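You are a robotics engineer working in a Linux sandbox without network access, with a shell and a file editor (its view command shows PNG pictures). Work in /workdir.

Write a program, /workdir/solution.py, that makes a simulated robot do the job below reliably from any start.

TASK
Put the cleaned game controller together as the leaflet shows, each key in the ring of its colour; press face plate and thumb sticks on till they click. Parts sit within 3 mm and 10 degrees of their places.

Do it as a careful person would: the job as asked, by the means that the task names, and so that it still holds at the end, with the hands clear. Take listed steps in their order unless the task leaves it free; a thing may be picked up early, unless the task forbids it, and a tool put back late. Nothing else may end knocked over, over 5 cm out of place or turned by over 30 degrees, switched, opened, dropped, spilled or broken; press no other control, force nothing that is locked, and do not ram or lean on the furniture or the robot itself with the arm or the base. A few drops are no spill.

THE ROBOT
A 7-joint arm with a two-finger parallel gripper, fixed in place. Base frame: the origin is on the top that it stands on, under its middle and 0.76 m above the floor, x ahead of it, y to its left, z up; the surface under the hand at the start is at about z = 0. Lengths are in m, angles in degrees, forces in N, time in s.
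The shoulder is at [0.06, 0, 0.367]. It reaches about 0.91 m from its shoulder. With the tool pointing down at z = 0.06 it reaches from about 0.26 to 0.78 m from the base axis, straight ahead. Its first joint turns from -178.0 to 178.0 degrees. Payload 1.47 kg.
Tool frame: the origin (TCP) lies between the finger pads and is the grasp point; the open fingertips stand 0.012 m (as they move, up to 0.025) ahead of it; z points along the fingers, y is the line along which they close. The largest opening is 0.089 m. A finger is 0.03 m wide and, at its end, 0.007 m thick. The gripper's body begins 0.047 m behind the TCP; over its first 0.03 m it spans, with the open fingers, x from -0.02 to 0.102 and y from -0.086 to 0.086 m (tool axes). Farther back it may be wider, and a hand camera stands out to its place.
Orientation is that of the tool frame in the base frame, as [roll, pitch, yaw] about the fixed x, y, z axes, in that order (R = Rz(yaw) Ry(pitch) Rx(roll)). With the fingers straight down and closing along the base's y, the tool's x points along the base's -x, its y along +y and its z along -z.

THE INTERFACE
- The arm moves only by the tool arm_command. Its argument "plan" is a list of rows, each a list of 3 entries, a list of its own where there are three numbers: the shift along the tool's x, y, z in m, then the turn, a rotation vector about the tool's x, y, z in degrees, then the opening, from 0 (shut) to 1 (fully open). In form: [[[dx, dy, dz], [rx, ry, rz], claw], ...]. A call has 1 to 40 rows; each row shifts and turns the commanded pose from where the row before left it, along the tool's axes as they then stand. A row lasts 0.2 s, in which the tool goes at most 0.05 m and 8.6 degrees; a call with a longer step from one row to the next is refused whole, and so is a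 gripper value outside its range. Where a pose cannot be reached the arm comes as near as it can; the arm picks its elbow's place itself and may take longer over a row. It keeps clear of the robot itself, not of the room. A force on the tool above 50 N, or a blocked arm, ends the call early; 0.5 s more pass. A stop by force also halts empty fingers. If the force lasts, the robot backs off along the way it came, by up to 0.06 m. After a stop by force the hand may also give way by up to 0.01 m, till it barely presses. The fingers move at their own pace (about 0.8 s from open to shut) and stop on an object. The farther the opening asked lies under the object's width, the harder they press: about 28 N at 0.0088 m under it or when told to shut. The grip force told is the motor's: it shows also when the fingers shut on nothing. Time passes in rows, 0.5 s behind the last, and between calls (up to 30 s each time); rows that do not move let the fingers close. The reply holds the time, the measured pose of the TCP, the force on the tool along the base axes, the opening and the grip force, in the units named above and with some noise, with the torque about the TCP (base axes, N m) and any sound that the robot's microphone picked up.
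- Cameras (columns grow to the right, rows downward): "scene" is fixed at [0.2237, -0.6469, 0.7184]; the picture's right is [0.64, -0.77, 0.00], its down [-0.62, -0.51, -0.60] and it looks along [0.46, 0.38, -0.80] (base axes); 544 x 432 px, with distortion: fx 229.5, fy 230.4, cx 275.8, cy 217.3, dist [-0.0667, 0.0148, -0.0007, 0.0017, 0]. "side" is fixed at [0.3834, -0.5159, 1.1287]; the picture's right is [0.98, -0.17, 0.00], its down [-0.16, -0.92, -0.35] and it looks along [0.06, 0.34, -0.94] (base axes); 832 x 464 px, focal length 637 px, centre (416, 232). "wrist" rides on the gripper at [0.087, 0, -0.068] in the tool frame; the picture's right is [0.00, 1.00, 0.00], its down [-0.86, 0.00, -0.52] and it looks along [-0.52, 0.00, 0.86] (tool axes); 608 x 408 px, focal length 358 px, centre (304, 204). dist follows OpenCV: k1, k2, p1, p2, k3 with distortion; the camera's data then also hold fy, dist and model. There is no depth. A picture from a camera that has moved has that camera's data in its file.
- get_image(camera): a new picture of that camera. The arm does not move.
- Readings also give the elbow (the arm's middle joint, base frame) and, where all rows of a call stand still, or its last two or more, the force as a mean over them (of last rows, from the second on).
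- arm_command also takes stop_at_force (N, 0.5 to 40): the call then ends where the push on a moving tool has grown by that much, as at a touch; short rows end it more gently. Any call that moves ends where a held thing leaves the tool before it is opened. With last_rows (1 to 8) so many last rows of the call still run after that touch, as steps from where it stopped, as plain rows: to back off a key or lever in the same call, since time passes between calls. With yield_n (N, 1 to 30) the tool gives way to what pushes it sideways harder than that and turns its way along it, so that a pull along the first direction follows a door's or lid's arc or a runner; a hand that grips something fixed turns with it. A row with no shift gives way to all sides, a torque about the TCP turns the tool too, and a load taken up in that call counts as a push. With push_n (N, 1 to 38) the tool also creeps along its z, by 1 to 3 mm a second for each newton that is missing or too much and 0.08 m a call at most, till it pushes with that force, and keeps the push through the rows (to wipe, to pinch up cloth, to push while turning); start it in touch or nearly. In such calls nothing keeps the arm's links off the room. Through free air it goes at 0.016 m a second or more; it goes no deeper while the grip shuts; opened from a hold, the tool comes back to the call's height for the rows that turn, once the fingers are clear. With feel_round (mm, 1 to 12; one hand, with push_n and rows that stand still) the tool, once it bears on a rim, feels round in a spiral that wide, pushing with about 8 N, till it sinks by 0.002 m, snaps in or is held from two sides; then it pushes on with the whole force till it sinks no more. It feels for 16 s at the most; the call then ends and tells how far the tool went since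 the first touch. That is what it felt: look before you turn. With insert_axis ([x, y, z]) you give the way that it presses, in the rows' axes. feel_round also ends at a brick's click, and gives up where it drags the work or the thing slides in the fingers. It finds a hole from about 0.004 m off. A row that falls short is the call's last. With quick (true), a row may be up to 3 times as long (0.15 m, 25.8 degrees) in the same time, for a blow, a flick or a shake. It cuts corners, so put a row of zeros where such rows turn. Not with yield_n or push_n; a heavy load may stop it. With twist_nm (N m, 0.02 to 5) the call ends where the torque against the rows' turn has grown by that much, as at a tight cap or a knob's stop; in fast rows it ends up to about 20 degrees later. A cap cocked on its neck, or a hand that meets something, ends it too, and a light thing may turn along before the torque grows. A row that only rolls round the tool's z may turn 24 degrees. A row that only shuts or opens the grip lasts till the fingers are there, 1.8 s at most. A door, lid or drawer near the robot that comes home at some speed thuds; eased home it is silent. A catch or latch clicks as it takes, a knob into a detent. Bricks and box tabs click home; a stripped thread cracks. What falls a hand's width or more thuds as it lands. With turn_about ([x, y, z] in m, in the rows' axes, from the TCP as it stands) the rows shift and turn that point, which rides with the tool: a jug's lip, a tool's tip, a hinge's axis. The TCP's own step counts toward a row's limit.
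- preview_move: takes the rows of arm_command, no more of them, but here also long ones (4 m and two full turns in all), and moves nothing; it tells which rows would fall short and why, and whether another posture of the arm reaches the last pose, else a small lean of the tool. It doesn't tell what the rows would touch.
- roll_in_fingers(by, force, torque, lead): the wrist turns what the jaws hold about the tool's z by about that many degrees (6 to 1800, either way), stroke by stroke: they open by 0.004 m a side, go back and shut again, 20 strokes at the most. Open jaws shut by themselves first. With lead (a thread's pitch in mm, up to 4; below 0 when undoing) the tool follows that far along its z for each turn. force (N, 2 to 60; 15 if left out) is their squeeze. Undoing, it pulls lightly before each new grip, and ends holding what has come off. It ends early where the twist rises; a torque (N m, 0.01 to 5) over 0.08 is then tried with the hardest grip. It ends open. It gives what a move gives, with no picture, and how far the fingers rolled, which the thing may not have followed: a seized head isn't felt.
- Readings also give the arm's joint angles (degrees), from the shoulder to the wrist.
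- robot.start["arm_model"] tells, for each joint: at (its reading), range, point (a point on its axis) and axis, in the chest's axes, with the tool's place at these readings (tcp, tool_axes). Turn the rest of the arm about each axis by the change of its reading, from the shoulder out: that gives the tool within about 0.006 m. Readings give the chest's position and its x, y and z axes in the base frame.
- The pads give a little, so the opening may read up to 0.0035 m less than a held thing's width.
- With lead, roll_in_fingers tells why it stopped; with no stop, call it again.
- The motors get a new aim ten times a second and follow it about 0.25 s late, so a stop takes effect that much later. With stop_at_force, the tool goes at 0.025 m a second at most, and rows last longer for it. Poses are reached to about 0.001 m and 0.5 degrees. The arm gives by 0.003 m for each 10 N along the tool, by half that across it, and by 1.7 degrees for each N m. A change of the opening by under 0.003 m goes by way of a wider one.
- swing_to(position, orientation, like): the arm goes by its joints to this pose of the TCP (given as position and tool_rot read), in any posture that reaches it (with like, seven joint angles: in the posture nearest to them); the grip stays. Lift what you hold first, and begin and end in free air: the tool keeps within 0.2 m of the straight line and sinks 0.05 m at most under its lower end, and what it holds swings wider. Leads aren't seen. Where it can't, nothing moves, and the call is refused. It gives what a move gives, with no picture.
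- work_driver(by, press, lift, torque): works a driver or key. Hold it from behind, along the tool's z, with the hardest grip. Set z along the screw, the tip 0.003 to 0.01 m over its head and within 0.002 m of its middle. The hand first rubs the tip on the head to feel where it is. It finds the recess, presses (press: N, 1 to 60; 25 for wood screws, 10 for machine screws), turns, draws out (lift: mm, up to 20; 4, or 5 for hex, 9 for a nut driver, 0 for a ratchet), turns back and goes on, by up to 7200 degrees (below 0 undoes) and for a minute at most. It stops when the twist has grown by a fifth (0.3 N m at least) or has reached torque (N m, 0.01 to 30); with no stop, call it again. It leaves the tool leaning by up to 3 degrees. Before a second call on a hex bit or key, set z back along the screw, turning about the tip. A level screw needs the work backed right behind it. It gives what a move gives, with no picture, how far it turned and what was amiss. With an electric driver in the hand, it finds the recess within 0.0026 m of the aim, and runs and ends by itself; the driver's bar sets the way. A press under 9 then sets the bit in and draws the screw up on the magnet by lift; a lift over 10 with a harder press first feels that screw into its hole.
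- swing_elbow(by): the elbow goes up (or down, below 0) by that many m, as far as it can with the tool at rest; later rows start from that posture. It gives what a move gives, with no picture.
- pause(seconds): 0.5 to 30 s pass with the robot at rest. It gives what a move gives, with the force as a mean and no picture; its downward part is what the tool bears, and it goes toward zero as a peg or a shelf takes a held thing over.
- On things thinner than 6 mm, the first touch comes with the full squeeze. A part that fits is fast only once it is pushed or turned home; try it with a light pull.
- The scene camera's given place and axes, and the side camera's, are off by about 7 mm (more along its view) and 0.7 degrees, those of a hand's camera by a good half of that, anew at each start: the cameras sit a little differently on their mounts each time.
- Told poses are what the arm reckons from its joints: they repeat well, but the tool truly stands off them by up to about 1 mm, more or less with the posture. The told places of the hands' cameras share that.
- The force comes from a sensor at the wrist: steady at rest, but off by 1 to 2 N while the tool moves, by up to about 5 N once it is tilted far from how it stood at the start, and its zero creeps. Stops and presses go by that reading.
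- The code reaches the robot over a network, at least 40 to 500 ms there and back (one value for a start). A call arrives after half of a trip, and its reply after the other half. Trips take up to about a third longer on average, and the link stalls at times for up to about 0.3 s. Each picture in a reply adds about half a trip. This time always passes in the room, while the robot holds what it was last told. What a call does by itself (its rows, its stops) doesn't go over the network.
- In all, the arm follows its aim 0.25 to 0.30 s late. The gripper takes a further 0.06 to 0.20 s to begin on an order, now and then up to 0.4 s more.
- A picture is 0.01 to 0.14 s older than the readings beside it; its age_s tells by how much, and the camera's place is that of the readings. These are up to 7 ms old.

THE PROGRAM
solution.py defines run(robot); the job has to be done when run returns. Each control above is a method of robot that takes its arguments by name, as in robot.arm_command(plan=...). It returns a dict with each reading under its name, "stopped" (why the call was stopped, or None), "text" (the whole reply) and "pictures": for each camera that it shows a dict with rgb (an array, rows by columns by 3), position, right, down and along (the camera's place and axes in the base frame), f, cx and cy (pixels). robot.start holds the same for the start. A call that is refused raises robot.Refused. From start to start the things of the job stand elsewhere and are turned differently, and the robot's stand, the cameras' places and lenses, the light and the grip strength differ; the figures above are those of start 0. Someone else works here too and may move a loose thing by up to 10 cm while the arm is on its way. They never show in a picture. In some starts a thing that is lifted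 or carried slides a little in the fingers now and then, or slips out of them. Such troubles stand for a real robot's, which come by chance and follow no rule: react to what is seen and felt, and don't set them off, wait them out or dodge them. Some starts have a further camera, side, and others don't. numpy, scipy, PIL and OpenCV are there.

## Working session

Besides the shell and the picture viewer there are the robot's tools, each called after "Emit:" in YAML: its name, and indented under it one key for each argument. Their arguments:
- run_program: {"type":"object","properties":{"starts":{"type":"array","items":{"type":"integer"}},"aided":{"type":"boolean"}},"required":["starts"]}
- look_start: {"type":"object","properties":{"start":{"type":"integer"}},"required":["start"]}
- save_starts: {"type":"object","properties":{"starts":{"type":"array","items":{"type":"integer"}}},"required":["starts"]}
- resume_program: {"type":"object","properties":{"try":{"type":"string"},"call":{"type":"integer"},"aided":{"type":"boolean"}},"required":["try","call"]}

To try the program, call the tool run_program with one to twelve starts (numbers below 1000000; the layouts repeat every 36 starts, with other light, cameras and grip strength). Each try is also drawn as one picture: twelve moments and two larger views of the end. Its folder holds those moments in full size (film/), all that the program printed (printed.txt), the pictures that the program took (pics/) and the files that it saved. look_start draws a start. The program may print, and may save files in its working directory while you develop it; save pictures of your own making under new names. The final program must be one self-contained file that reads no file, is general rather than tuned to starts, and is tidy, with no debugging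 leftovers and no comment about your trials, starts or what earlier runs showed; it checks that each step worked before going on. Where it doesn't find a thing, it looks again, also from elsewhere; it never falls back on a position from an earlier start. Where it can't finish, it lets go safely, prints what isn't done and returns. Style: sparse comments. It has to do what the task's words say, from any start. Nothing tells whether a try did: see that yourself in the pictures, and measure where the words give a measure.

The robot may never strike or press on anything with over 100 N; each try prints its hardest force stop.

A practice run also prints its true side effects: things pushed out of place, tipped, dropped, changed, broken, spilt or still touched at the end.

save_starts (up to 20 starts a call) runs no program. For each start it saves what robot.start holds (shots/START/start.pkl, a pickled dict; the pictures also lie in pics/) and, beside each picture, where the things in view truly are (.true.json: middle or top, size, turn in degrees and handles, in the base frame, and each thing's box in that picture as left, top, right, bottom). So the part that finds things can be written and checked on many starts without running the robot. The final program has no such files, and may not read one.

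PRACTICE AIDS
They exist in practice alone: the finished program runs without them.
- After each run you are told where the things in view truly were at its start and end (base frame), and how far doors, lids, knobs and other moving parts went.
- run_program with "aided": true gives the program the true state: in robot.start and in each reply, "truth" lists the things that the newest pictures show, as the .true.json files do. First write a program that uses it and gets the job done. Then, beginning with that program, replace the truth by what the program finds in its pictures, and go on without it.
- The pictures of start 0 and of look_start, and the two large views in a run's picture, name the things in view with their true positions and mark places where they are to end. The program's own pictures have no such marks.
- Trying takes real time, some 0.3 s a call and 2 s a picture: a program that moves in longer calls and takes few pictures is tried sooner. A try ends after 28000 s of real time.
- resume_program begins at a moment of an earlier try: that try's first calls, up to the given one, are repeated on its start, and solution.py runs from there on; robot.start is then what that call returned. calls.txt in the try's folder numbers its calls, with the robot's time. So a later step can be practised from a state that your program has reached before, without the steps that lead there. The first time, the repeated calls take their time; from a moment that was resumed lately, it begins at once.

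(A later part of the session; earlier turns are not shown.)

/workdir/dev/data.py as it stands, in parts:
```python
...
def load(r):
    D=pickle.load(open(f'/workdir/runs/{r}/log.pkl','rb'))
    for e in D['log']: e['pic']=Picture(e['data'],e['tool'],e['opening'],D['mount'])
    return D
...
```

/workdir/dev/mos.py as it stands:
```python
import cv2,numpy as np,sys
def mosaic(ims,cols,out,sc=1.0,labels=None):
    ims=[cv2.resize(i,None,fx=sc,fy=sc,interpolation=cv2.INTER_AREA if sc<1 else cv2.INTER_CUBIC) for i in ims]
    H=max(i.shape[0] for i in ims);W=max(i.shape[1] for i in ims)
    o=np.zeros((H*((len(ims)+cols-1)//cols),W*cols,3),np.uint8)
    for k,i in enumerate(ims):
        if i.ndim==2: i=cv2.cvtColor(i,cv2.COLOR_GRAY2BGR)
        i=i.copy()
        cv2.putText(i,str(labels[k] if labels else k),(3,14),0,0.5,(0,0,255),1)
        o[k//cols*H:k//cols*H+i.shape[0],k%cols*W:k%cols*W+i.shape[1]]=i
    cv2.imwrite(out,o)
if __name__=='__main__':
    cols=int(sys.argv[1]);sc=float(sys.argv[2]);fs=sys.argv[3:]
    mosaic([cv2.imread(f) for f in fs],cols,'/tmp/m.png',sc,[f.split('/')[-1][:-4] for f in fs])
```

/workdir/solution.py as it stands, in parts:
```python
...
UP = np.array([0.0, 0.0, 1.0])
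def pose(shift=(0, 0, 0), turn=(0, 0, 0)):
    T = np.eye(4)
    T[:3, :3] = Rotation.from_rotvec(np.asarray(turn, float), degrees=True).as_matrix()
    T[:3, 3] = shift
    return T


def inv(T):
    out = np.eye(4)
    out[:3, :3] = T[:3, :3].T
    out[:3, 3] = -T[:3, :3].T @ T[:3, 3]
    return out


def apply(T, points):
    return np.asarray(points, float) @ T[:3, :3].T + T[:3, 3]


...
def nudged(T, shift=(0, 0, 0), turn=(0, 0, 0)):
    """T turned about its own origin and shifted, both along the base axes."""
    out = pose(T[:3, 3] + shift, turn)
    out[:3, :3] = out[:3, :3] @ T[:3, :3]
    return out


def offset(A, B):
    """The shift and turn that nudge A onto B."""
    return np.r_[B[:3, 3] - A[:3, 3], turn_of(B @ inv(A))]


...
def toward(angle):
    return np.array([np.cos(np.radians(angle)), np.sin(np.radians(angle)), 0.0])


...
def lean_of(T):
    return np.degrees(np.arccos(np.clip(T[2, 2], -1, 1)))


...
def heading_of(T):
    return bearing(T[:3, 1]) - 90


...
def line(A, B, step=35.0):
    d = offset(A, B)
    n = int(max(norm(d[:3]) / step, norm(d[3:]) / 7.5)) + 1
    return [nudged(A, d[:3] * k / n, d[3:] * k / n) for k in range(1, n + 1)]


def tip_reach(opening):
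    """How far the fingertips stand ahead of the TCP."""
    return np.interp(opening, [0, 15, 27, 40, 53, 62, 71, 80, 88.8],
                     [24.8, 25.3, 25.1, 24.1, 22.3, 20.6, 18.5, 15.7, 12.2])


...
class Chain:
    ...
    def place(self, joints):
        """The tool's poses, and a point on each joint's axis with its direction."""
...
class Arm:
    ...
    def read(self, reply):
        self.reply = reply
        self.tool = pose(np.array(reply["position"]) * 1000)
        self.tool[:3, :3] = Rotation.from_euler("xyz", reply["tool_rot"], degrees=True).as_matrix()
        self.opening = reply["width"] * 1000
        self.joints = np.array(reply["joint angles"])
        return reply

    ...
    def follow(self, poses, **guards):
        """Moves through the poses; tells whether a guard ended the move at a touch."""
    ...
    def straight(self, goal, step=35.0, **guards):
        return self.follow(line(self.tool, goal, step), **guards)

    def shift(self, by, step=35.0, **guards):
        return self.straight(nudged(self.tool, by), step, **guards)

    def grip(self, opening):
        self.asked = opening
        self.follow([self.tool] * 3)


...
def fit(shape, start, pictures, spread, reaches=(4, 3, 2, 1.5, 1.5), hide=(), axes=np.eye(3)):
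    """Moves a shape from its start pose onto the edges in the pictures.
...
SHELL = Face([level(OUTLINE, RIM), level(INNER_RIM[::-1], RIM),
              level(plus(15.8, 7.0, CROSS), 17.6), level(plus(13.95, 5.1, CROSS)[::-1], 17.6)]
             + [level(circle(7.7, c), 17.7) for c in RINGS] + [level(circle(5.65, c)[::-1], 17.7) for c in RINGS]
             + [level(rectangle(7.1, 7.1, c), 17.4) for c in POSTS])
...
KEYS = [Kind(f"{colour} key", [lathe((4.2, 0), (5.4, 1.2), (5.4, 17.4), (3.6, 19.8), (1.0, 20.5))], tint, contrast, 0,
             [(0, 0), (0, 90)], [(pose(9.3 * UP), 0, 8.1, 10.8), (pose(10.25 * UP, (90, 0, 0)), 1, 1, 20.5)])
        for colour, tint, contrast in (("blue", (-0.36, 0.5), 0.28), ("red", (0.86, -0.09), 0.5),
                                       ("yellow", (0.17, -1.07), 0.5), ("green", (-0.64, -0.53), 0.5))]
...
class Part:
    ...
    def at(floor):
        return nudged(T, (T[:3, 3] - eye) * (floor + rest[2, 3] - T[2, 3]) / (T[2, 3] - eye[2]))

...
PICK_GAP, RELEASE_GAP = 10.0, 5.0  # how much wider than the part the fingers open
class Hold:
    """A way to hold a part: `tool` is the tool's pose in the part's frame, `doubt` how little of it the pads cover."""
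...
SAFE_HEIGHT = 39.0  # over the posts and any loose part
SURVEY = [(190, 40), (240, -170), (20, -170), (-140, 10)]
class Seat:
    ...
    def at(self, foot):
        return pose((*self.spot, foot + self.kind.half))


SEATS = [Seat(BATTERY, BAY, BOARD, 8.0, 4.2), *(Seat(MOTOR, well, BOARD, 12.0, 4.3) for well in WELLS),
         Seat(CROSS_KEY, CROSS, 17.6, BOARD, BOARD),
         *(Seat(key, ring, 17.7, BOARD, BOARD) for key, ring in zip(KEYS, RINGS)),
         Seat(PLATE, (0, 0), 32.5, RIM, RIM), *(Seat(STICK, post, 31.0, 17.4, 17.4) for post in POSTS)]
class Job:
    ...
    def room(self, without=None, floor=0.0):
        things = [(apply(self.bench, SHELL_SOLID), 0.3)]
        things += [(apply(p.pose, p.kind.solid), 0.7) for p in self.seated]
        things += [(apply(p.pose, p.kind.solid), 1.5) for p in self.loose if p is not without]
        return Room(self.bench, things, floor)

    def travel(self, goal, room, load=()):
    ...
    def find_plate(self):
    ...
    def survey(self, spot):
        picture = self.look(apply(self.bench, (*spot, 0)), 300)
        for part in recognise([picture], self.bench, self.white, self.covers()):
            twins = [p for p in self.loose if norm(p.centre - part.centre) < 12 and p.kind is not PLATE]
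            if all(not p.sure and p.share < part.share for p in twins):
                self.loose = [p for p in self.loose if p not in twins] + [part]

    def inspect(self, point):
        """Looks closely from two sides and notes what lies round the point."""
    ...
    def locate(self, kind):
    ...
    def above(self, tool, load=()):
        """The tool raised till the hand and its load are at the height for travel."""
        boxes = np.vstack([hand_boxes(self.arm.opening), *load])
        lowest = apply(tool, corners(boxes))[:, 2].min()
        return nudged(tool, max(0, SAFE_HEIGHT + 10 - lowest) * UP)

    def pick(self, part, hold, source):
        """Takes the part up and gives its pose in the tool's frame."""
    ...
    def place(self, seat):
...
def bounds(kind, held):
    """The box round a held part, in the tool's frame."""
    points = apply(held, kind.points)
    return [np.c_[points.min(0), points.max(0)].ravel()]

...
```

```bash
cd /workdir; cat runs/016_start0/printed.txt | cut -c1-400
```

```text
scene ['rumble motor', 'rumble motor', 'orange battery', 'yellow push key', 'red push key', 'green push key', 'blue push key', 'cross key', 'face plate', 'thumb stick', 'thumb stick', 'controller leaflet', 'right bench drawer', 'controller shell', 'blue work mat', 'kitchen scale']
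side ['rumble motor', 'rumble motor', 'orange battery', 'yellow push key', 'red push key', 'green push key', 'blue push key', 'cross key', 'face plate', 'thumb stick', 'thumb stick', 'controller leaflet', 'right bench drawer', 'controller shell', 'blue work mat', 'kitchen scale']
hold cross key [ 0.   0.  22.7] 4.4
hover cross key [-0.05 -0.16 -0.01  0.    0.    0.31] 0.74
gripped 25.5 25 25.1 [ 0.14 -0.13  0.68  0.03  0.13  0.21]
 shell [-0.11  0.21  0.13 -0.01 -0.01  0.02] 0.99 in hand [-0.38  0.05 -0.02] 0.72
 try (0, 0) False xy [-0.43  0.16] z 15.82 rot [ 0.1  -0.2   0.07] F [-0.1 -1.1 -3. ]
 try (1.2, 0) True xy [1.57 0.25] z 16.32 rot [ 0.1  -0.2   0.07] F [-0.7 -0.2 -0.1]
    push False  xy [1.17 0.15] z 15.82 rot [ 0.2  -0.2   0.06] F [-1.3 -1.6 -6.2] 196.0
    push False  xy [ 0.67 -0.05] z 15.82 rot [ 0.1  -0.2   0.07] F [-1.5 -1.6 -5.7] 197.2
 try (0, -1.2) False xy [ 0.47 -0.55] z 14.32 rot [-0.2   0.1   0.07] F [-0.9  0.9  0.1]
 shell [-0.17  0.24  0.34 -0.01 -0.04  0.14] 0.99 in hand [-0.37  0.04 -0.02] 0.7
 final xy [0.37 0.35] z 15.52 rot [ 0.3   0.4  -0.33] F [-0.8 -2.2 -6.2]
hold blue key [-0.   0.  22.2] 7.4
hover blue key [-0.09 -0.33  0.   -0.    0.   -0.  ] 0.71
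gripped 10.7 10.8 23.5 [-0.23 -0.29  0.2  -0.19 -0.24  0.21]
 shell [ 0.27  0.5  -0.05 -0.    0.   -0.2 ] 0.82 in hand [0.21 0.15 0.  ] 0.79
 try (0, 0) False xy [-0.52  0.01] z 13.18 rot [-0.31 -0.06 -0.03] F [-0.4  -0.11  0.1 ]
    probe (1, 0) False xy [ 1.64 -0.13] z 13.58 rot [-0.35 -0.2  -0.03] F [-2.32  0.62  0.5 ]
    probe (-1, 0) True xy [-2.71  0.02] z 13.28 rot [-0.22 -0.01 -0.03] F [ 0.73 -0.27  0.2 ]
    probe (0, 1) False xy [-0.11  2.32] z 13.88 rot [-0.31 -0.06 -0.03] F [ 0.11 -1.79  0.3 ]
    probe (0, -1) False xy [-0.81 -2.69] z 14.88 rot [-0.63  0.1   0.06] F [-0.54  0.73  0.5 ]
 try (1.2, 0) True xy [ 1.07 -0.34] z 16.98 rot [ 0.09  0.05 -0.03] F [-0.2  -0.46  0.  ]
    push False  xy [0.26 0.46] z 16.78 rot [ 0.09  0.05 -0.03] F [ 0.23 -1.6  -4.8 ] 259.6
    push False  xy [0.13 0.5 ] z 16.78 rot [ 0.1  -0.17 -0.03] F [-0.25 -0.37 -4.5 ] 260.7
 try (0, -1.2) True xy [-0.4 -2. ] z 16.88 rot [ 0.09  0.05 -0.03] F [-0.43 -0.25  0.  ]
    push True  xy [-0.56 -1.51] z 16.68 rot [ 0.   -0.   -0.13] F [-0.78 -1.26 -4.7 ] 265.2
    push True  xy [-0.52 -1.38] z 16.68 rot [ 0.   -0.   -0.13] F [-0.51 -1.91 -7.6 ] 266.4
 shell [ 1.02  0.5  -0.06 -0.01 -0.   -0.59] 0.81 in hand [ 0.2   0.05 -0.01] 0.6
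 final xy [0.29 0.01] z 11.28 rot [ 0.09  0.05 -0.03] F [ 0.74 -1.88 -8.5 ]
hold red key [-0.   0.  23.2] 8.5
hover red key [-0.18  0.31  0.    0.   -0.    0.  ] 0.84
gripped 10.7 10.8 22.6 [-0.26  0.52  0.86 -0.   -0.47 -0.12]
 shell [-0.51  1.15 -0.11 -0.    0.02 -0.47] 0.92 in hand [-0.18  0.17 -0.01] 0.66
 try (0, 0) True xy [0.61 0.33] z 16.82 rot [ 0.15 -0.26  0.07] F [ 0.51 -0.28  0.4 ]
    push True  xy [0.66 0.24] z 13.32 rot [ 0.15 -0.26  0.07] F [ 0.82 -0.22  0.3 ] 309.2
    push True  xy [0.54 0.05] z 11.92 rot [ 0.15 -0.26  0.07] F [ 2.38  1.48 -8.  ] 310.4
    probe (1, 0) True xy [1.21 0.09] z 11.92 rot [ 0.15 -0.26  0.07] F [ 0.05 -0.09 -0.2 ]
    probe (-1, 0) False xy [-2.44 -0.39] z 12.72 rot [ 0.24 -0.21  0.07] F [0.84 0.14 0.6 ]
    probe (0, 1) False xy [0.36 1.57] z 14.12 rot [ 0.11 -0.4  -0.04] F [-1.02 -2.43  1.  ]
    probe (0, -1) False xy [ 1.04 -2.43] z 12.92 rot [ 0.2  -0.35  0.07] F [-0.   0.  -0.1]
 try (1.2, 0) True xy [ 1.01 -0.37] z 17.32 rot [-0.14  0.04  0.07] F [ 0.56 -0.37  0.3 ]
    push False  xy [ 0.3  -0.54] z 17.12 rot [-0.09 -0.05  0.07] F [ 0.19  1.27 -4.7 ] 332.3
    push False  xy [ 0.3  -0.54] z 17.12 rot [-0.09 -0.05  0.07] F [ 0.38  1.14 -4.6 ] 333.5
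 try (0, -1.2) True xy [-0.6  -1.18] z 17.32 rot [-0.14  0.04  0.07] F [ 0.25 -0.43 -0.  ]
    push True  xy [-0.55 -1.26] z 17.22 rot [-0.09 -0.05  0.17] F [ 0.96  1.94 -7.1 ] 338.2
    push True  xy [-0.5  -1.35] z 17.22 rot [-0.09 -0.05  0.17] F [ 0.63  1.52 -7.5 ] 339.4
 shell [-0.39  0.93 -0.09 -0.   -0.   -0.18] 0.93 in hand [ 0.1  -0.04 -0.  ] 0.62
 final xy [-0.35  0.58] z 11.82 rot [-0.14  0.04  0.07] F [ 2.25  1.3  -8.3 ]
hold yellow key [-10.5   0.   23.2] 10.0
hover yellow key [-0.45 -0.07  0.    0.   -0.   -0.  ] 0.83
gripped 10.7 10.8 22.3 [ 0.22  0.41  0.92 -0.09 -0.15 -0.21]
 shell [-0.3   1.06 -0.22  0.   -0.02 -0.3 ] 0.92 in hand [-0.07  0.09 -0.  ] 0.71
 try (0, 0) True xy [-0.71  1.28] z 16.99 rot [-0.21 -0.21  0.27] F [-0.49  0.5   0.  ]
    push True  xy [-0.49  1.49] z 16.99 rot [-0.28 -0.14  0.27] F [-1.63 -1.06 -5.7 ] 379.0
    push True  xy [-0.42  1.56] z 16.99 rot [-0.28 -0.14  0.27] F [-1.34 -0.92 -5.5 ] 380.2
 try (1.2, 0) True xy [0.57 0.  ] z 16.69 rot [ 0.14  0.14 -0.23] F [-0.35 -0.07 -0.3 ]
    push False  xy [ 0.35 -0.07] z 16.29 rot [ 0.07  0.21 -0.23] F [-1.77 -1.48 -5.2 ] 385.1
    push False  xy [ 0.35 -0.35] z 12.49 rot [ 0.14  0.14 -0.23] F [-0.64 -0.07  0.2 ] 386.3
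 try (0, -1.2) False xy [-0.   -0.85] z 13.69 rot [ 0.14  0.14 -0.23] F [-0.35  0.35  0.6 ]
 shell [-0.04  1.03 -0.26  0.   -0.03 -0.21] 0.94 in hand [-0.12  0.1  -0.  ] 0.65
 final xy [0.07 1.06] z 16.89 rot [-0.21 -0.35 -0.14] F [-0.43 -1.27 -4.7 ]
hold green key [-10.5   0.   23.2] 10.0
hover green key [ 0.18  0.08  0.    0.    0.   -0.  ] 0.86
gripped 10.7 10.8 21.8 [ 0.49  0.58  1.47 -0.04  0.01 -0.11]
TROUBLE the held thing left the tool; the commanded pose is now the measured one
[]
```

```bash
cd /workdir/runs/016_start0; tail -8 calls.txt; ls film pics | tail -32 | tr '\n' ' '; python /workdir/dev/mos.py 3 1 $(ls pics/*wrist.png | tail -3) $(ls pics/*scene.png | tail -1) $(ls film/* | tail -2)
```

```text
239 414.6 s get_image
240 418.5 s arm_command
241 420.1 s arm_command
242 422.0 s arm_command
243 426.4 s swing_to
244 427.8 s arm_command
245 428.6 s arm_command
246 428.7 s get_image
164_wrist.json 164_wrist.png 188_wrist.json 188_wrist.png 197_wrist.json 197_wrist.png 199_wrist.json 199_wrist.png 202_wrist.json 202_wrist.png 208_wrist.json 208_wrist.png 233_wrist.json 233_wrist.png 241_wrist.json 241_wrist.png 243_wrist.json 243_wrist.png 247_wrist.json 247_wrist.png 253_wrist.json 253_wrist.png 266_wrist.json 266_wrist.png 273_wrist.json 273_wrist.png 277_wrist.json 277_wrist.png 280_wrist.json 280_wrist.png 288_scene.json 288_scene.png 
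```

View /tmp/m.png

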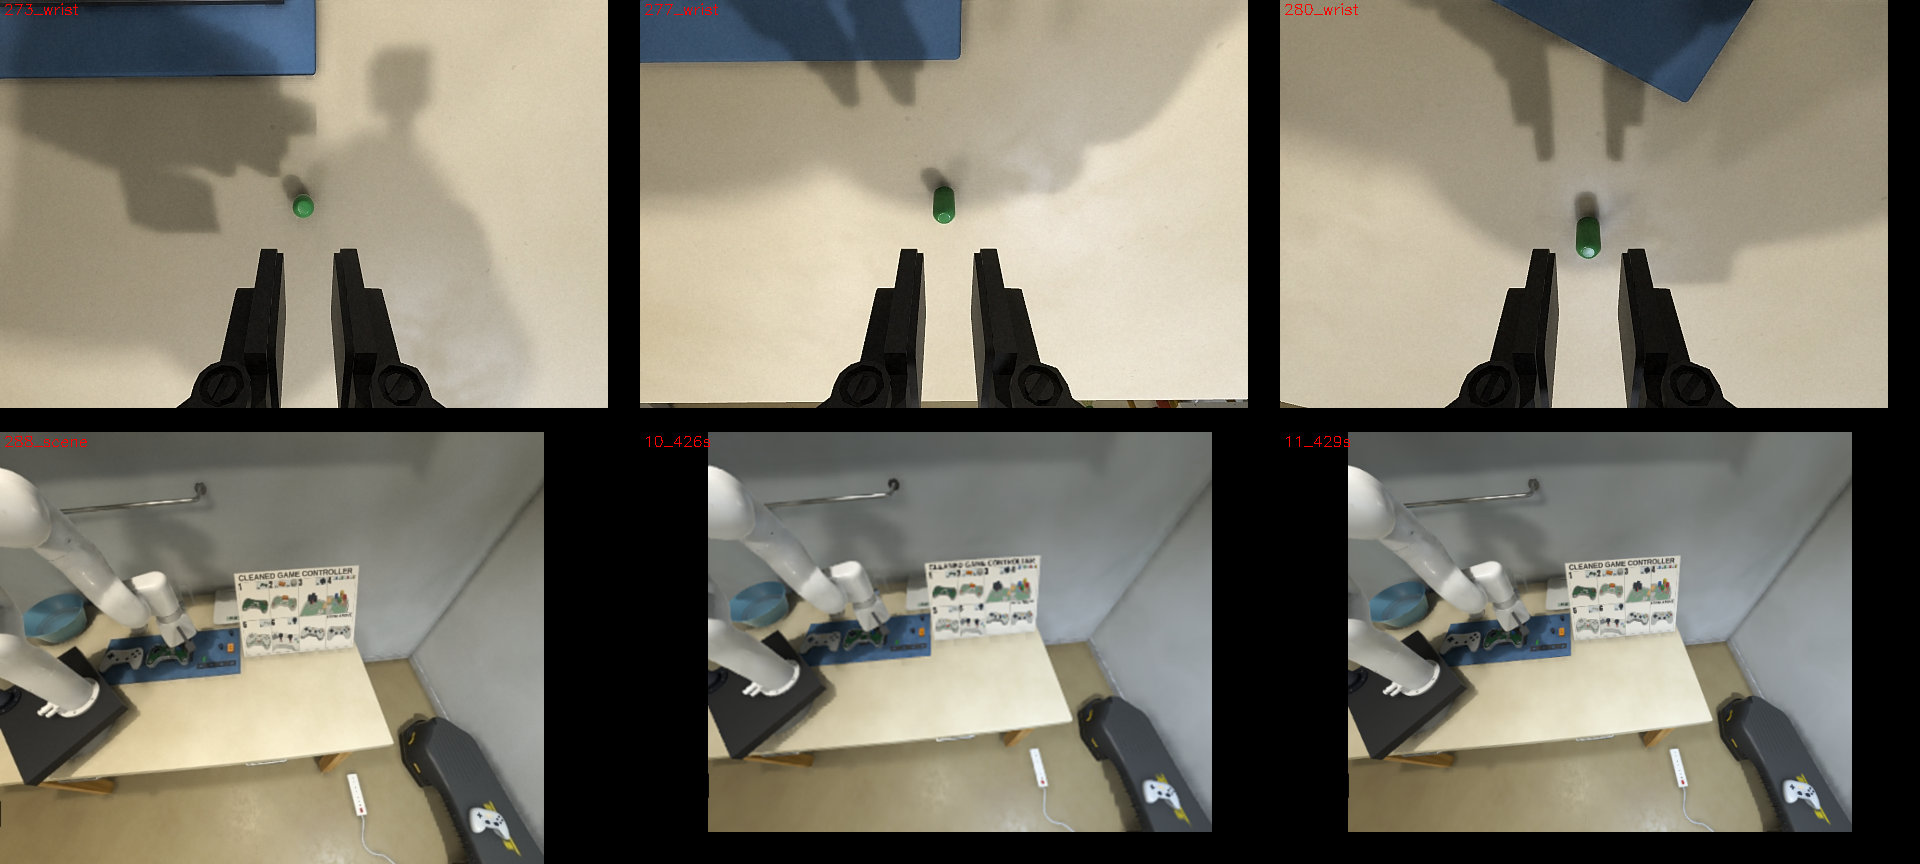

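```bash
cd /workdir; cat > dev/x4.py <<'E'

import pickle,time,traceback
def run(robot):
    np.set_printoptions(suppress=True,linewidth=200,precision=2)
    job = Job(robot); arm=job.arm
    job.__dict__.update(pickle.load(open('/workdir/runs/014_start0/state.pkl','rb'))); job.bench=job.shell
    job.find_plate(); job.survey(SURVEY[1])
    kind=KEYS[3]; part=job.locate(kind); head=heading_of(arm.tool)
    for u,tipz in ((0,13),(0,14.5),(10.5,9),(12,9),(-12,9),(13.5,9),(-13.5,9),(0,15.7),(14.7,9),(0,16.7),(15.7,9)):
        hold=Hold(kind.grips[0],0,u,9.3-tipz); src=pose(part.centre,(0,0,head))
        try:
            held=job.pick(part,hold,src); top=arm.tool
            print('   u,tipz',held[0,3].round(1),(held[2,3]+kind.half-tip_reach(10.8)).round(1))
            arm.shift(-40*UP*0); arm.read(robot.pause(seconds=4)); 
            arm.follow([nudged(top,(30*k,0,0)) for k in (1,0,-1,0,1,0,-1,0)])
            print('   after',arm.opening,arm.reply['grip_force'])
            down=nudged(top,(part.centre[2]-(top@held)[2,3])*UP)
            arm.follow(line(arm.tool,nudged(down,6*UP),5)+line(nudged(down,6*UP),nudged(down,-1*UP),1),stop_at_force=4)
            part=Part(kind,pose((arm.tool@held)[:3,3]*(1,1,0)+part.centre[2]*UP),1); job.loose.append(part)
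            arm.grip(20); arm.straight(job.above(arm.tool),10)
        except Trouble as e:
            print('TROUBLE',u,tipz,e); arm.grip(25); arm.straight(job.above(arm.tool),10)
            job.loose=[p for p in job.loose if p.kind is not kind]
            found=[p for p in job.inspect(part.centre) if p.kind is kind]
            if not found or lean_of(found[0].pose)>5:
                kind=KEYS[2] if kind is KEYS[3] else None
                if not kind: return
                found=[job.locate(kind)]
            part=found[0]; head=heading_of(arm.tool)
E
cat src/[a-z]_*.py dev/x4.py > solution.py
```

```text
(no output)
```

Emit:
resume_program:
  try: "014_start0"
  call: 81

```text
start 0: the program ran to its end; ended at 415 s after 144 calls; force stops 0; side effects: none; picture: runs/017_start0/film.png
truly, at the start (base frame, m): rumble motor middle [0.274, -0.212, 0.007], turned -74.0 degrees; rumble motor middle [0.434, -0.219, 0.013], turned -41.0 degrees; orange battery middle [0.52, -0.173, 0.013], turned 45.0 degrees; yellow push key middle [0.442, -0.338, 0.01], turned 103.0 degrees; red push key middle [0.491, -0.209, 0.016], turned -60.0 degrees; green push key middle [0.413, -0.319, 0.01], turned -33.0 degrees; blue push key middle [0.423, -0.168, 0.016], turned -45.0 degrees; cross key middle [0.474, -0.256, 0.016], turned 115.0 degrees; face plate middle [0.22, 0.117, 0.011], turned -45.0 degrees; thumb stick middle [0.571, -0.125, 0.018], turned 170.0 degrees; thumb stick middle [0.498, -0.144, 0.018], turned 75.0 degrees; controller shell middle [0.349, -0.011, 0.022], turned -45.0 degrees; blue work mat middle [0.354, -0.007, 0.008], turned -45.0 degrees; kitchen scale tare button middle [0.675, -0.11, 0.019], slid to -0.0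 (shut 0.0, open 0.002); measuring jug middle [0.516, 0.163, 0.073], turned -35.0 degrees; kitchen scale middle [0.697, -0.01, 0.009], turned -45.0 degrees
truly, at the end (base frame, m): rumble motor middle [0.373, -0.075, 0.017], turned -45.0 degrees; rumble motor middle [0.284, 0.012, 0.017], turned -9.0 degrees; orange battery middle [0.52, -0.173, 0.013], turned 45.0 degrees; yellow push key middle [0.442, -0.338, 0.01], turned 103.0 degrees; red push key middle [0.491, -0.209, 0.016], turned -60.0 degrees; green push key middle [0.413, -0.321, 0.01], turned -31.0 degrees; blue push key middle [0.423, -0.168, 0.016], turned -45.0 degrees; cross key middle [0.474, -0.256, 0.016], turned 115.0 degrees; face plate middle [0.22, 0.117, 0.011], turned -45.0 degrees; thumb stick middle [0.571, -0.125, 0.018], turned 170.0 degrees; right bench drawer middle [0.451, -0.383, -0.127], slid to 0.0 (shut 0.0, open 0.31); blue work mat middle [0.354, -0.007, 0.008], turned -45.0 degrees; controller shell middle [0.349, -0.011, 0.022], turned -45.0 degrees; controller leaflet middle [0.742, -0.318, 0.133], turned -45.0 degrees; kitchen scale middle [0.697, -0.01, 0.009], turned -45.0 degrees
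truly, parts that move: kitchen scale tare button slides from 0 (shut) to 2 (open) mm: -0 at the start, -0 to -0 on the way, -0 at the end; right bench drawer slides from 0 (shut) to 310 (open) mm: 0 at the start, 0 to 0 on the way, 0 at the end
hover green key [-0.45 -0.17  0.   -0.    0.    0.  ] 0.71
gripped 10.7 10.8 21.6 [ 0.04  0.17  0.26  0.08 -0.06 -0.  ]
   u,tipz 0.2 13.3
   after 10.7 21.7
hover green key [-0.06  0.11  0.    0.    0.   -0.  ] 0.84
gripped 10.7 10.8 22.9 [ 0.46  0.52  0.16  0.08 -0.06  0.  ]
   u,tipz 0.7 14.7
   after 10.7 23.1
hover green key [-0.25  0.28 -0.   -0.    0.    0.  ] 0.87
gripped 10.7 10.8 21.8 [ 0.29 -0.02  0.96 -0.06 -0.08  0.  ]
   u,tipz 10.7 10.0
   after 10.7 22.0
hover green key [ 0.18  0.11 -0.    0.    0.   -0.  ] 0.82
gripped 10.7 10.8 22.6 [-0.47  0.66  1.16 -0.14 -0.02  0.  ]
   u,tipz 12.2 10.2
   after 10.7 22.9
hover green key [-0.42 -0.07 -0.   -0.    0.    0.  ] 0.78
gripped 10.7 10.8 22.6 [-0.14 -0.32  1.26 -0.2  -0.11  0.  ]
   u,tipz -12.4 10.2
   after 10.7 22.6
hover green key [-0.22 -0.31  0.   -0.    0.    0.  ] 0.88
gripped 10.7 10.8 22.7 [0.54 0.33 0.86 0.2  0.1  0.  ]
   u,tipz 14.1 9.8
   after 10.7 22.9
hover green key [ 0.71  1.09  0.   -0.    0.   -0.  ] 0.82
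gripped 10.7 10.8 24.2 [ 0.4  -0.25  1.26 -0.2  -0.11  0.1 ]
   u,tipz -13.5 10.2
   after 10.7 24.0
hover green key [-0.4  -0.31 -0.   -0.    0.   -0.  ] 0.87
gripped 0.0 10.8 22.2 [ 1.47 -0.71  4.26 -0.06 -0.08 -0.3 ]
TROUBLE 0 15.7 the fingers missed the green key
hover green key [-0.22 -0.25 -0.    0.    0.   -0.  ] 0.88
gripped 10.7 10.8 22.1 [ 0.38 -0.27  0.5  -0.   -0.   -0.1 ]
   u,tipz 14.7 9.5
   after 10.7 22.0
hover green key [ 0.43  0.29  0.   -0.    0.    0.  ] 0.87
gripped 0.0 10.8 21.8 [-0.41 -1.08  3.2  -0.18 -0.24  0.1 ]
TROUBLE 0 16.7 the fingers missed the green key
hover green key [-0.1  -0.09  0.   -0.    0.    0.  ] 0.84
gripped 10.7 10.8 22.4 [-0.06 -1.17  0.05  0.   -0.    0.11]
   u,tipz 14.7 9.1
   after 10.7 22.2
```

```bash
cd /workdir; cat runs/017_start0/printed.txt | cut -c1-200 | grep -v hover
```

```text
gripped 10.7 10.8 21.6 [ 0.04  0.17  0.26  0.08 -0.06 -0.  ]
   u,tipz 0.2 13.3
   after 10.7 21.7
gripped 10.7 10.8 22.9 [ 0.46  0.52  0.16  0.08 -0.06  0.  ]
   u,tipz 0.7 14.7
   after 10.7 23.1
gripped 10.7 10.8 21.8 [ 0.29 -0.02  0.96 -0.06 -0.08  0.  ]
   u,tipz 10.7 10.0
   after 10.7 22.0
gripped 10.7 10.8 22.6 [-0.47  0.66  1.16 -0.14 -0.02  0.  ]
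   u,tipz 12.2 10.2
   after 10.7 22.9
gripped 10.7 10.8 22.6 [-0.14 -0.32  1.26 -0.2  -0.11  0.  ]
   u,tipz -12.4 10.2
   after 10.7 22.6
gripped 10.7 10.8 22.7 [0.54 0.33 0.86 0.2  0.1  0.  ]
   u,tipz 14.1 9.8
   after 10.7 22.9
gripped 10.7 10.8 24.2 [ 0.4  -0.25  1.26 -0.2  -0.11  0.1 ]
   u,tipz -13.5 10.2
   after 10.7 24.0
gripped 0.0 10.8 22.2 [ 1.47 -0.71  4.26 -0.06 -0.08 -0.3 ]
TROUBLE 0 15.7 the fingers missed the green key
gripped 10.7 10.8 22.1 [ 0.38 -0.27  0.5  -0.   -0.   -0.1 ]
   u,tipz 14.7 9.5
   after 10.7 22.0
gripped 0.0 10.8 21.8 [-0.41 -1.08  3.2  -0.18 -0.24  0.1 ]
TROUBLE 0 16.7 the fingers missed the green key
gripped 10.7 10.8 22.4 [-0.06 -1.17  0.05  0.   -0.    0.11]
   u,tipz 14.7 9.1
   after 10.7 22.2
```

```bash
cd /workdir; cat > dev/x5.py <<'E'

import pickle,time,traceback
LOG=[]
def run(robot):
    np.set_printoptions(suppress=True,linewidth=200,precision=1)
    job = Job(robot); arm=job.arm
    job.__dict__.update(pickle.load(open('/workdir/runs/014_start0/state.pkl','rb'))); job.bench=job.shell
    job.find_plate(); job.survey(SURVEY[0]); job.survey(SURVEY[1])
    def insert(seat,hold,held,goal):
        kind=seat.kind; load = bounds(kind, held); local=inv(job.shell)@goal
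        job.travel(job.above(goal @ inv(held), load), job.room(floor=SAFE_HEIGHT), load); hover=arm.tool
        def look():
            picture = job.picture()
            hide = [apply(arm.tool @ held, p) for p in kind.pieces] + [q for p in job.seated for q in p.pieces]
            shell, share = fit(SHELL, job.shell, [picture], (1, 1, 0.2, 0.05, 0.05, 0.5), (3, 2, 1.5, 1.5), hide)
            seen, sh2 = fit(kind, arm.tool @ held, [picture], (2, 2, 0.1, 0.1, 3, 0.1))
            print("  shell", offset(job.shell, shell)[[0,1,5]], round(share, 2),"in hand", offset(held, inv(arm.tool) @ seen)[[0,1,4]], round(sh2, 2))
            if share>0.6: job.shell=shell
        for k,off in enumerate(((0,0),(1.5,0),(0,-1.5),(-2,1.5)) if seat in SEATS[3:8] else ((0,0),)):
            look(); tool=job.shell@local@inv(held)
            def where():
                d=offset(tool,arm.tool); R=tool[:3,:3]
                return 'xy %s z %.1f F %s t %.0f'%((d[:3]@R)[:2],d[2]+seat.release,np.array(arm.reply['contact_force'])@R,arm.reply['time'])
            foot=lambda: offset(tool,arm.tool)[2]+seat.release
            T=tool@pose((*off,0))
            arm.straight(nudged(T, (seat.entry + 4 - seat.release) * UP),8); pre=where()[:16]
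            touched = arm.straight(nudged(T,-1*UP), 1, stop_at_force=4)
            print(' try',off,pre,touched,where())
            c=arm.tool
            for r in (0.7,1.2,1.7,2.3,3.0):
                if foot()<seat.entry-3.5: break
                c=nudged(c,(arm.tool[2,3]-c[2,3])*UP)
                rows=arm.rows([nudged(c,r*toward(a)) for a in range(0,361,45)]+[c])
                rep=arm.read(robot.arm_command(plan=rows,push_n=4)); print('     ',r,where(),rep['stopped'])
            if seat in SEATS[3:8] and k<3: arm.straight(nudged(arm.tool,9*UP),3); arm.straight(hover,10)
        if seat in SEATS[3:8]:
            arm.straight(nudged(arm.tool,(11-foot())*UP), 1, stop_at_force=4); print(' final',where())
        else:
            for f in (6,10,14,18,22,26,30):
                rep=arm.read(robot.arm_command(plan=arm.rows([arm.tool]*8),push_n=f)); print('   push',f,where(),rep['stopped'],[ (k,v) for k,v in rep.items() if 'sound' in k or 'hear' in k])
                if 'click' in rep['text']: print(rep['text']); break
        arm.grip(hold.width + RELEASE_GAP)
        arm.straight(job.above(arm.tool), 10)
        job.seated.append(Part(kind, job.shell @ seat.at(seat.home), 1.0))
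    job.insert=insert
    for seat in SEATS[3:10]:
        try: job.place(seat)
        except Trouble as e:
            print('TROUBLE',e); job.arm.grip(job.arm.opening+8); job.arm.straight(job.above(job.arm.tool),10)
    job.look(apply(job.shell,(0,0,18)),170,tilt=-10)
E
cat src/[a-z]_*.py dev/x5.py > solution.py
```

```text
(no output)
```

Emit:
resume_program:
  try: "014_start0"
  call: 81

```text
start 0: the program ran to its end; ended at 656 s after 291 calls; force stops 0; side effects: none; picture: runs/018_start0/film.png
truly, at the start (base frame, m): rumble motor middle [0.274, -0.212, 0.007], turned -74.0 degrees; rumble motor middle [0.434, -0.219, 0.013], turned -41.0 degrees; orange battery middle [0.52, -0.173, 0.013], turned 45.0 degrees; yellow push key middle [0.442, -0.338, 0.01], turned 103.0 degrees; red push key middle [0.491, -0.209, 0.016], turned -60.0 degrees; green push key middle [0.413, -0.319, 0.01], turned -33.0 degrees; blue push key middle [0.423, -0.168, 0.016], turned -45.0 degrees; cross key middle [0.474, -0.256, 0.016], turned 115.0 degrees; face plate middle [0.22, 0.117, 0.011], turned -45.0 degrees; thumb stick middle [0.571, -0.125, 0.018], turned 170.0 degrees; thumb stick middle [0.498, -0.144, 0.018], turned 75.0 degrees; controller shell middle [0.349, -0.011, 0.022], turned -45.0 degrees; blue work mat middle [0.354, -0.007, 0.008], turned -45.0 degrees; kitchen scale tare button middle [0.675, -0.11, 0.019], slid to -0.0 (shut 0.0, open 0.002); measuring jug middle [0.516, 0.163, 0.073], turned -35.0 degrees; kitchen scale middle [0.697, -0.01, 0.009], turned -45.0 degrees
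truly, at the end (base frame, m): 
truly, parts that move: kitchen scale tare button slides from 0 (shut) to 2 (open) mm: -0 at the start, -0 to -0 on the way, -0 at the end; right bench drawer slides from 0 (shut) to 310 (open) mm: 0 at the start, 0 to 0 on the way, 0 at the end
7  0.7 -2.7] t 519 None
      1.2 xy [-0.3 -1.6] z 17.6 F [ 0.1  0.6 -2.3] t 522 None
      1.7 xy [ 0.8 -0.5] z 17.4 F [ 0.3  0.4 -2. ] t 524 None
      2.3 xy [ 0.4 -0.4] z 17.4 F [-0.9  1.5 -5. ] t 527 None
      3.0 xy [ 0.9 -2.1] z 17.5 F [ 0.1  0.9 -2.4] t 529 None
  shell [-0.9 -0.4 -1.9] 0.9 in hand [ 0.1 -0.1  1.3] 0.79
 try (-2, 1.5) xy [-2.1  2.6] z True xy [-1.4  2.1] z 17.5 F [-0.2  0.1  0.1] t 535
      0.7 xy [-1.4  2.2] z 17.5 F [-0.9 -0.1 -3.4] t 538 None
      1.2 xy [-1.   0.9] z 16.7 F [ 1.5 -2.  -3.5] t 540 None
      1.7 xy [-1.7  2.8] z 11.9 F [-0.7 -0.7 -2.8] t 543 None
 final xy [-1.9  2.6] z 12.0 F [-0.2 -0.3 -0. ] t 544
hold face plate [ 0.  13.5 18.3] 5.2
hover face plate [-0.5  0.1 -0.1 -0.1 -0.1 -0.1] 0.93
gripped 58.8 58.2 25.0 [ 0.8  0.1 -0.1  0.1  0.1 -0. ]
  shell [-0.2 -0.1 -0. ] 0.12 in hand [0.  0.4 0.1] 0.86
 try (0, 0) xy [-0.3 -0.1] z True xy [-0.1 -0.4] z 32.8 F [-0.   0.5 -0. ] t 577
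      0.7 xy [0.1 0. ] z 32.0 F [-0.3  0.9 -4.8] t 580 None
      1.2 xy [ 0.1 -0.7] z 32.4 F [ 0.6  1.1 -2.9] t 582 None
      1.7 xy [-0.2 -0.9] z 32.6 F [ 0.9  0.2 -2.4] t 585 None
      2.3 xy [ 0.5 -0.4] z 31.4 F [ 2.4  0.1 -1.3] t 588 None
      3.0 xy [-1.3 -0.4] z 22.8 F [0.7 0.4 1. ] t 590 None
   push 6 xy [-0.5 -0.1] z 19.0 F [ 0.   1.2 -5.2] t 592 None [('heard', 'snap')]
   push 10 xy [-0.5 -0.1] z 19.0 F [-1.4  2.  -9.3] t 594 None []
   push 14 xy [-0.5 -0.1] z 19.0 F [  0.4   3.5 -11.6] t 597 None []
   push 18 xy [-0.5 -0.3] z 18.9 F [ -0.8   4.8 -17.8] t 599 None []
   push 22 xy [-0.5 -0.2] z 17.0 F [ -2.3   4.4 -20.7] t 601 None []
   push 26 xy [-0.3 -0.4] z 14.5 F [ -1.9   6.4 -26. ] t 603 None []
   push 30 xy [-0.2 -0.5] z 14.4 F [ -3.3   4.2 -29.6] t 605 None []
hold thumb stick [ 0.   0.  27.4] 8.3
hover thumb stick [ 0.1  0.1 -0.  -0.   0.  -0. ] 0.89
gripped 18.9 18.8 23.7 [-0.  -0.2 -0.   0.2  0.1  0.1]
  shell [0. 0. 0.] 0.0 in hand [-0.7 -0.1 -0.1] 0.84
 try (0, 0) xy [ 0.5 -0.4] z True xy [ 0.3 -0.1] z 22.5 F [-0.2  0.1  0.9] t 635
   push 6 xy [0.4 0.4] z 21.6 F [-0.3 -1.9 -6.2] t 637 None []
   push 10 xy [ 0.3 -0. ] z 16.6 F [-0.3 -2.3 -6.4] t 639 None [('heard', 'snap')]
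   push 14 xy [0.2 0.1] z 15.4 F [ -0.8  -3.6 -12.4] t 641 None []
   push 18 xy [0.4 0.2] z 12.1 F [ -1.1  -4.8 -18.2] t 643 None []
   push 22 xy [0.4 0.2] z 12.1 F [ -1.2  -5.8 -22.2] t 646 None []
   push 26 xy [0.4 0.3] z 12.1 F [  0.9  -5.7 -24.6] t 648 None []
   push 30 xy [0.4 0.3] z 12.1 F [  0.9  -6.7 -27.7] t 650 None []
```

```bash
cd /workdir; cat runs/018_start0/printed.txt | cut -c1-200 | grep -v -E "hover|gripped|chest|joint|elbow"
```

```text
hold cross key [ 0.   0.  22.7] 4.4
  shell [ 0.   0.1 -0. ] 0.99 in hand [-0.8  0.1  0. ] 0.72
 try (0, 0) xy [ 1.1 -0.5] z False xy [-0.2 -0.5] z 11.6 F [-0.3 -0.2  0.2] t 191
  shell [-0.3 -0.5  0.3] 0.99 in hand [-0.8  0.1  0. ] 0.73
 try (1.5, 0) xy [2.2 0.7] z 2 False xy [ 1.  -0.3] z 11.4 F [-0.6 -0.4  0.3] t 198
  shell [0.1 0.6 0.1] 0.99 in hand [-0.8  0.1  0. ] 0.76
 try (0, -1.5) xy [-0.5 -0.7] z True xy [-0.7 -1.3] z 16.8 F [-0.5 -0.   0.6] t 204
      0.7 xy [-0.6 -1.4] z 11.1 F [-0.3 -0.8 -3.3] t 207 None
  shell [-0.2 -0.6  0. ] 0.58 in hand [-0.9  0.1  0. ] 0.8
 try (-2, 1.5) xy [-1.5  2.3] z True xy [-1.5  1.9] z 16.6 F [-0.4 -0.5  0.4] t 213
      0.7 xy [-1.5  2.1] z 16.6 F [-1.3  0.4 -3. ] t 215 None
      1.2 xy [-1.4  1.6] z 16.6 F [-1.1  0.5 -3.3] t 218 None
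      1.7 xy [-1.7  2.4] z 16.6 F [-1.5  0.2 -2.9] t 220 None
      2.3 xy [-2.1  2.3] z 16.7 F [-0.8  0.5 -2.9] t 223 None
      3.0 xy [-0.7  1.7] z 16.5 F [-0.6 -0.  -0.3] t 226 None
 final xy [-1.   1.3] z 16.3 F [-0.3 -0.3 -0. ] t 227
hold blue key [-0.   0.  22.2] 7.4
  shell [ 0.2 -1.4  0.6] 0.99 in hand [-0.1  0.   3.4] 0.93
 try (0, 0) xy [ 0.5 -0.2] z True xy [ 0.1 -0.2] z 16.4 F [-0.3  0.5  0.4] t 254
      0.7 xy [ 0.6 -0.5] z 11.9 F [-1.4  0.2 -3.2] t 256 None
  shell [0.2 0.4 0.2] 0.99 in hand [-0.1  0.   3.5] 0.93
 try (1.5, 0) xy [ 0.9 -0.4] z True xy [ 2.2 -0.1] z 17.6 F [-0.3  0.3  0.4] t 262
      0.7 xy [ 2.4 -0. ] z 17.6 F [-0.8  0.3 -2.8] t 265 None
      1.2 xy [ 2.2 -0.2] z 17.6 F [ 0.1 -0.2 -2.5] t 267 None
      1.7 xy [1.8 0.5] z 12.0 F [-0.6  1.8 -2.2] t 270 None
  shell [ 1.6  0.8 -1.8] 0.98 in hand [-0.1  0.1  3.4] 0.9
 try (0, -1.5) xy [ 0.3 -1.4] z True xy [ 0.4 -0.6] z 16.5 F [0.  0.5 0.2] t 276
      0.7 xy [ 0.3 -0.3] z 14.0 F [-1.1  2.3  1. ] t 279 None
  shell [ 0.3  0.1 -0. ] 0.98 in hand [-0.1  0.1  3.5] 0.97
 try (-2, 1.5) xy [-2.2  2.1] z True xy [-1.9  1.2] z 17.3 F [-0.2  0.5  0.4] t 284
      0.7 xy [-2.   1.6] z 11.7 F [-0.9  0.4 -3.2] t 287 None
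 final xy [-2.4  1.6] z 11.8 F [-0.6  0.7 -1. ] t 288
hold red key [-0.   0.  22.2] 7.4
  shell [-1.9 -0.3 -0.4] 0.52 in hand [ 0.6  0.1 -1.1] 0.79
 try (0, 0) xy [0.1 0.1] z 2 True xy [-0.1 -0. ] z 18.4 F [-0.3  0.5  0.1] t 317
      0.7 xy [0.7 1.3] z 18.2 F [-1.3  0.2 -4.1] t 320 None
      1.2 xy [-0.1 -0.3] z 18.1 F [-1.2  0.1 -4.9] t 322 None
      1.7 xy [-0.3 -0.3] z 18.2 F [-0.3  1.  -1.9] t 325 None
      2.3 xy [ 0.  -0.1] z 14.0 F [ 0.5  1.  -0.2] t 327 None
  shell [-0.9  0.1 -0.3] 0.93 in hand [ 0.6  0.1 -1.1] 0.79
 try (1.5, 0) xy [1.1 0.3] z 2 True xy [1.  0.1] z 17.3 F [-0.7  0.2  0.1] t 333
      0.7 xy [0.8 0.4] z 16.4 F [-0.4  0.3  0.5] t 336 None
      1.2 xy [1.5 0.7] z 12.9 F [-3.4 -0.9 -3.5] t 338 None
  shell [ 0.8 -0.3  0.3] 0.94 in hand [ 0.6  0.1 -1.2] 0.79
 try (0, -1.5) xy [-0.3 -1.6] z True xy [-0.3 -1.2] z 18.2 F [0.1 0.3 0.6] t 344
      0.7 xy [-0.2 -1.6] z 12.9 F [-0.9 -0.3 -2.9] t 347 None
  shell [-0.8  0.3  0.5] 0.45 in hand [ 0.6  0.1 -1.2] 0.75
 try (-2, 1.5) xy [-1.4  1.8] z True xy [-2.   1.9] z 18.4 F [-0.4  0.3  0.3] t 352
      0.7 xy [-1.5  2.1] z 18.4 F [-0.9  0.1 -3.2] t 355 None
      1.2 xy [-1.6  2.1] z 18.4 F [-0.7  0.5 -5. ] t 357 None
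      1.7 xy [-2.4  2.1] z 18.4 F [ 0.4  1.  -2.4] t 360 None
      2.3 xy [-1.4  1.9] z 18.4 F [ 0.1  1.2 -2.5] t 362 None
      3.0 xy [-2.4  1.6] z 18.4 F [ 0.5  0.8 -2.5] t 365 None
 final xy [-2.7  0.9] z 18.4 F [-0.3  0.3 -0.3] t 366
hold yellow key [-10.5   0.   23.2] 10.0
  shell [-0.7 -0.3  0.5] 0.53 in hand [0.1 0.2 0.6] 0.58
 try (0, 0) xy [0.1 1. ] z 2 True xy [0.9 0.5] z 17.5 F [-0.4  0.3 -0.1] t 396
      0.7 xy [0.9 1.2] z 17.6 F [-0.3  0.1 -4.7] t 399 None
      1.2 xy [0.6 1.3] z 17.6 F [-0.6  1.  -2.4] t 402 None
      1.7 xy [ 0.5 -1.4] z 16.6 F [-1.7 -0.5 -0.6] t 404 None
      2.3 xy [ 1.3 -0.2] z 16.3 F [-0.2 -2.1 -1.4] t 407 None
      3.0 xy [-1.6  2.2] z 12.0 F [-3.4 -1.2 -1.8] t 409 None
  shell [-0.1 -0.8 -1.9] 0.93 in hand [-0.7  0.2  0.4] 0.66
 try (1.5, 0) xy [1.9 0.5] z 2 True xy [2.3 0.5] z 17.4 F [-0.   0.5 -0.1] t 415
      0.7 xy [2.5 0.9] z 17.4 F [-1.2 -0.6 -5.3] t 418 None
      1.2 xy [2.2 0.6] z 17.4 F [-0.6  0.8 -2.1] t 420 None
      1.7 xy [2.6 0.9] z 17.3 F [ 0.   0.7 -4.3] t 423 None
      2.3 xy [ 0.8 -0.1] z 13.0 F [-2.6  1.5 -0.2] t 426 None
  shell [0.1 0.5 0.8] 0.94 in hand [-0.7  0.1  0.7] 0.61
 try (0, -1.5) xy [ 0.2 -1.3] z True xy [ 0.1 -0.7] z 16.2 F [-0.4  0.2  0.3] t 432
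      0.7 xy [ 0.3 -1.4] z 12.0 F [ 0.   0.6 -2.7] t 434 None
  shell [-1.   0.5  0.3] 0.94 in hand [-0.6  0.   0.5] 0.65
 try (-2, 1.5) xy [-2.2  1.7] z True xy [-1.9  1.7] z 17.2 F [-0.3  0.1 -0.3] t 441
      0.7 xy [-1.4  2.2] z 17.2 F [-1.  -1.1 -5.8] t 443 None
      1.2 xy [-2.4  1.9] z 17.1 F [-0.1  1.  -2.1] t 446 None
      1.7 xy [-1.   1.3] z 16.3 F [ 2.  -0.2 -2.3] t 448 None
      2.3 xy [-3.1  1.1] z 11.5 F [-1.5 -0.  -1.2] t 451 None
 final xy [-2.9  1.1] z 11.5 F [-2.9 -0.6 -2.9] t 452
hold green key [10.5  0.  23.2] 10.0
  shell [-0.2  0.3 -0.5] 0.37 in hand [ 0.3 -0.1  1.4] 0.82
 try (0, 0) xy [0.3 0.7] z 2 True xy [0.5 0.7] z 17.6 F [-0.4  0.   0.1] t 480
      0.7 xy [-0.1  0.5] z 17.8 F [-0.6 -0.1 -2.6] t 483 None
      1.2 xy [1.1 0.8] z 17.8 F [-0.8  0.7 -2.4] t 485 None
      1.7 xy [0.4 0.5] z 17.6 F [-0.3  1.1 -2.5] t 488 None
      2.3 xy [0.4 1.2] z 17.9 F [-0.5  0.9 -2.7] t 490 None
      3.0 xy [0.9 0.9] z 17.7 F [ 0.4  0.9 -2.5] t 493 None
  shell [-0.3  0.2 -0.5] 0.38 in hand [ 0.2 -0.1  1.3] 0.79
 try (1.5, 0) xy [2.  0.1] z 2 True xy [ 1.8 -0.1] z 21.0 F [-0.8  0.1 -0.3] t 498
      0.7 xy [2.  0.7] z 17.5 F [-1.6 -1.1 -5.6] t 500 None
      1.2 xy [ 2. -0.] z 17.5 F [ 0.1  0.6 -2.1] t 503 None
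      1.7 xy [ 1.5 -0.7] z 17.6 F [-0.5  0.9 -2.8] t 506 None
      2.3 xy [1.8 0.2] z 17.6 F [ 0.1  0.9 -2.4] t 508 None
      3.0 xy [ 2.2 -0.1] z 17.6 F [-0.6  0.9 -2.1] t 511 None
  shell [-0.2  0.3 -0.5] 0.39 in hand [ 0.1 -0.1  1.2] 0.88
 try (0, -1.5) xy [ 0.2 -1.8] z True xy [ 0.5 -1.2] z 17.5 F [-0.3  0.4  0.5] t 516
      0.7 xy [ 1.2 -1.1] z 17.6 F [-0.7  0.7 -2.7] t 519 None
      1.2 xy [-0.3 -1.6] z 17.6 F [ 0.1  0.6 -2.3] t 522 None
      1.7 xy [ 0.8 -0.5] z 17.4 F [ 0.3  0.4 -2. ] t 524 None
      2.3 xy [ 0.4 -0.4] z 17.4 F [-0.9  1.5 -5. ] t 527 None
      3.0 xy [ 0.9 -2.1] z 17.5 F [ 0.1  0.9 -2.4] t 529 None
  shell [-0.9 -0.4 -1.9] 0.9 in hand [ 0.1 -0.1  1.3] 0.79
 try (-2, 1.5) xy [-2.1  2.6] z True xy [-1.4  2.1] z 17.5 F [-0.2  0.1  0.1] t 535
      0.7 xy [-1.4  2.2] z 17.5 F [-0.9 -0.1 -3.4] t 538 None
      1.2 xy [-1.   0.9] z 16.7 F [ 1.5 -2.  -3.5] t 540 None
      1.7 xy [-1.7  2.8] z 11.9 F [-0.7 -0.7 -2.8] t 543 None
 final xy [-1.9  2.6] z 12.0 F [-0.2 -0.3 -0. ] t 544
hold face plate [ 0.  13.5 18.3] 5.2
  shell [-0.2 -0.1 -0. ] 0.12 in hand [0.  0.4 0.1] 0.86
 try (0, 0) xy [-0.3 -0.1] z True xy [-0.1 -0.4] z 32.8 F [-0.   0.5 -0. ] t 577
      0.7 xy [0.1 0. ] z 32.0 F [-0.3  0.9 -4.8] t 580 None
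      1.2 xy [ 0.1 -0.7] z 32.4 F [ 0.6  1.1 -2.9] t 582 None
      1.7 xy [-0.2 -0.9] z 32.6 F [ 0.9  0.2 -2.4] t 585 None
      2.3 xy [ 0.5 -0.4] z 31.4 F [ 2.4  0.1 -1.3] t 588 None
      3.0 xy [-1.3 -0.4] z 22.8 F [0.7 0.4 1. ] t 590 None
   push 6 xy [-0.5 -0.1] z 19.0 F [ 0.   1.2 -5.2] t 592 None [('heard', 'snap')]
   push 10 xy [-0.5 -0.1] z 19.0 F [-1.4  2.  -9.3] t 594 None []
   push 14 xy [-0.5 -0.1] z 19.0 F [  0.4   3.5 -11.6] t 597 None []
   push 18 xy [-0.5 -0.3] z 18.9 F [ -0.8   4.8 -17.8] t 599 None []
   push 22 xy [-0.5 -0.2] z 17.0 F [ -2.3   4.4 -20.7] t 601 None []
   push 26 xy [-0.3 -0.4] z 14.5 F [ -1.9   6.4 -26. ] t 603 None []
   push 30 xy [-0.2 -0.5] z 14.4 F [ -3.3   4.2 -29.6] t 605 None []
hold thumb stick [ 0.   0.  27.4] 8.3
  shell [0. 0. 0.] 0.0 in hand [-0.7 -0.1 -0.1] 0.84
 try (0, 0) xy [ 0.5 -0.4] z True xy [ 0.3 -0.1] z 22.5 F [-0.2  0.1  0.9] t 635
   push 6 xy [0.4 0.4] z 21.6 F [-0.3 -1.9 -6.2] t 637 None []
   push 10 xy [ 0.3 -0. ] z 16.6 F [-0.3 -2.3 -6.4] t 639 None [('heard', 'snap')]
   push 14 xy [0.2 0.1] z 15.4 F [ -0.8  -3.6 -12.4] t 641 None []
   push 18 xy [0.4 0.2] z 12.1 F [ -1.1  -4.8 -18.2] t 643 None []
   push 22 xy [0.4 0.2] z 12.1 F [ -1.2  -5.8 -22.2] t 646 None []
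   push 26 xy [0.4 0.3] z 12.1 F [  0.9  -5.7 -24.6] t 648 None []
   push 30 xy [0.4 0.3] z 12.1 F [  0.9  -6.7 -27.7] t 650 None []
```

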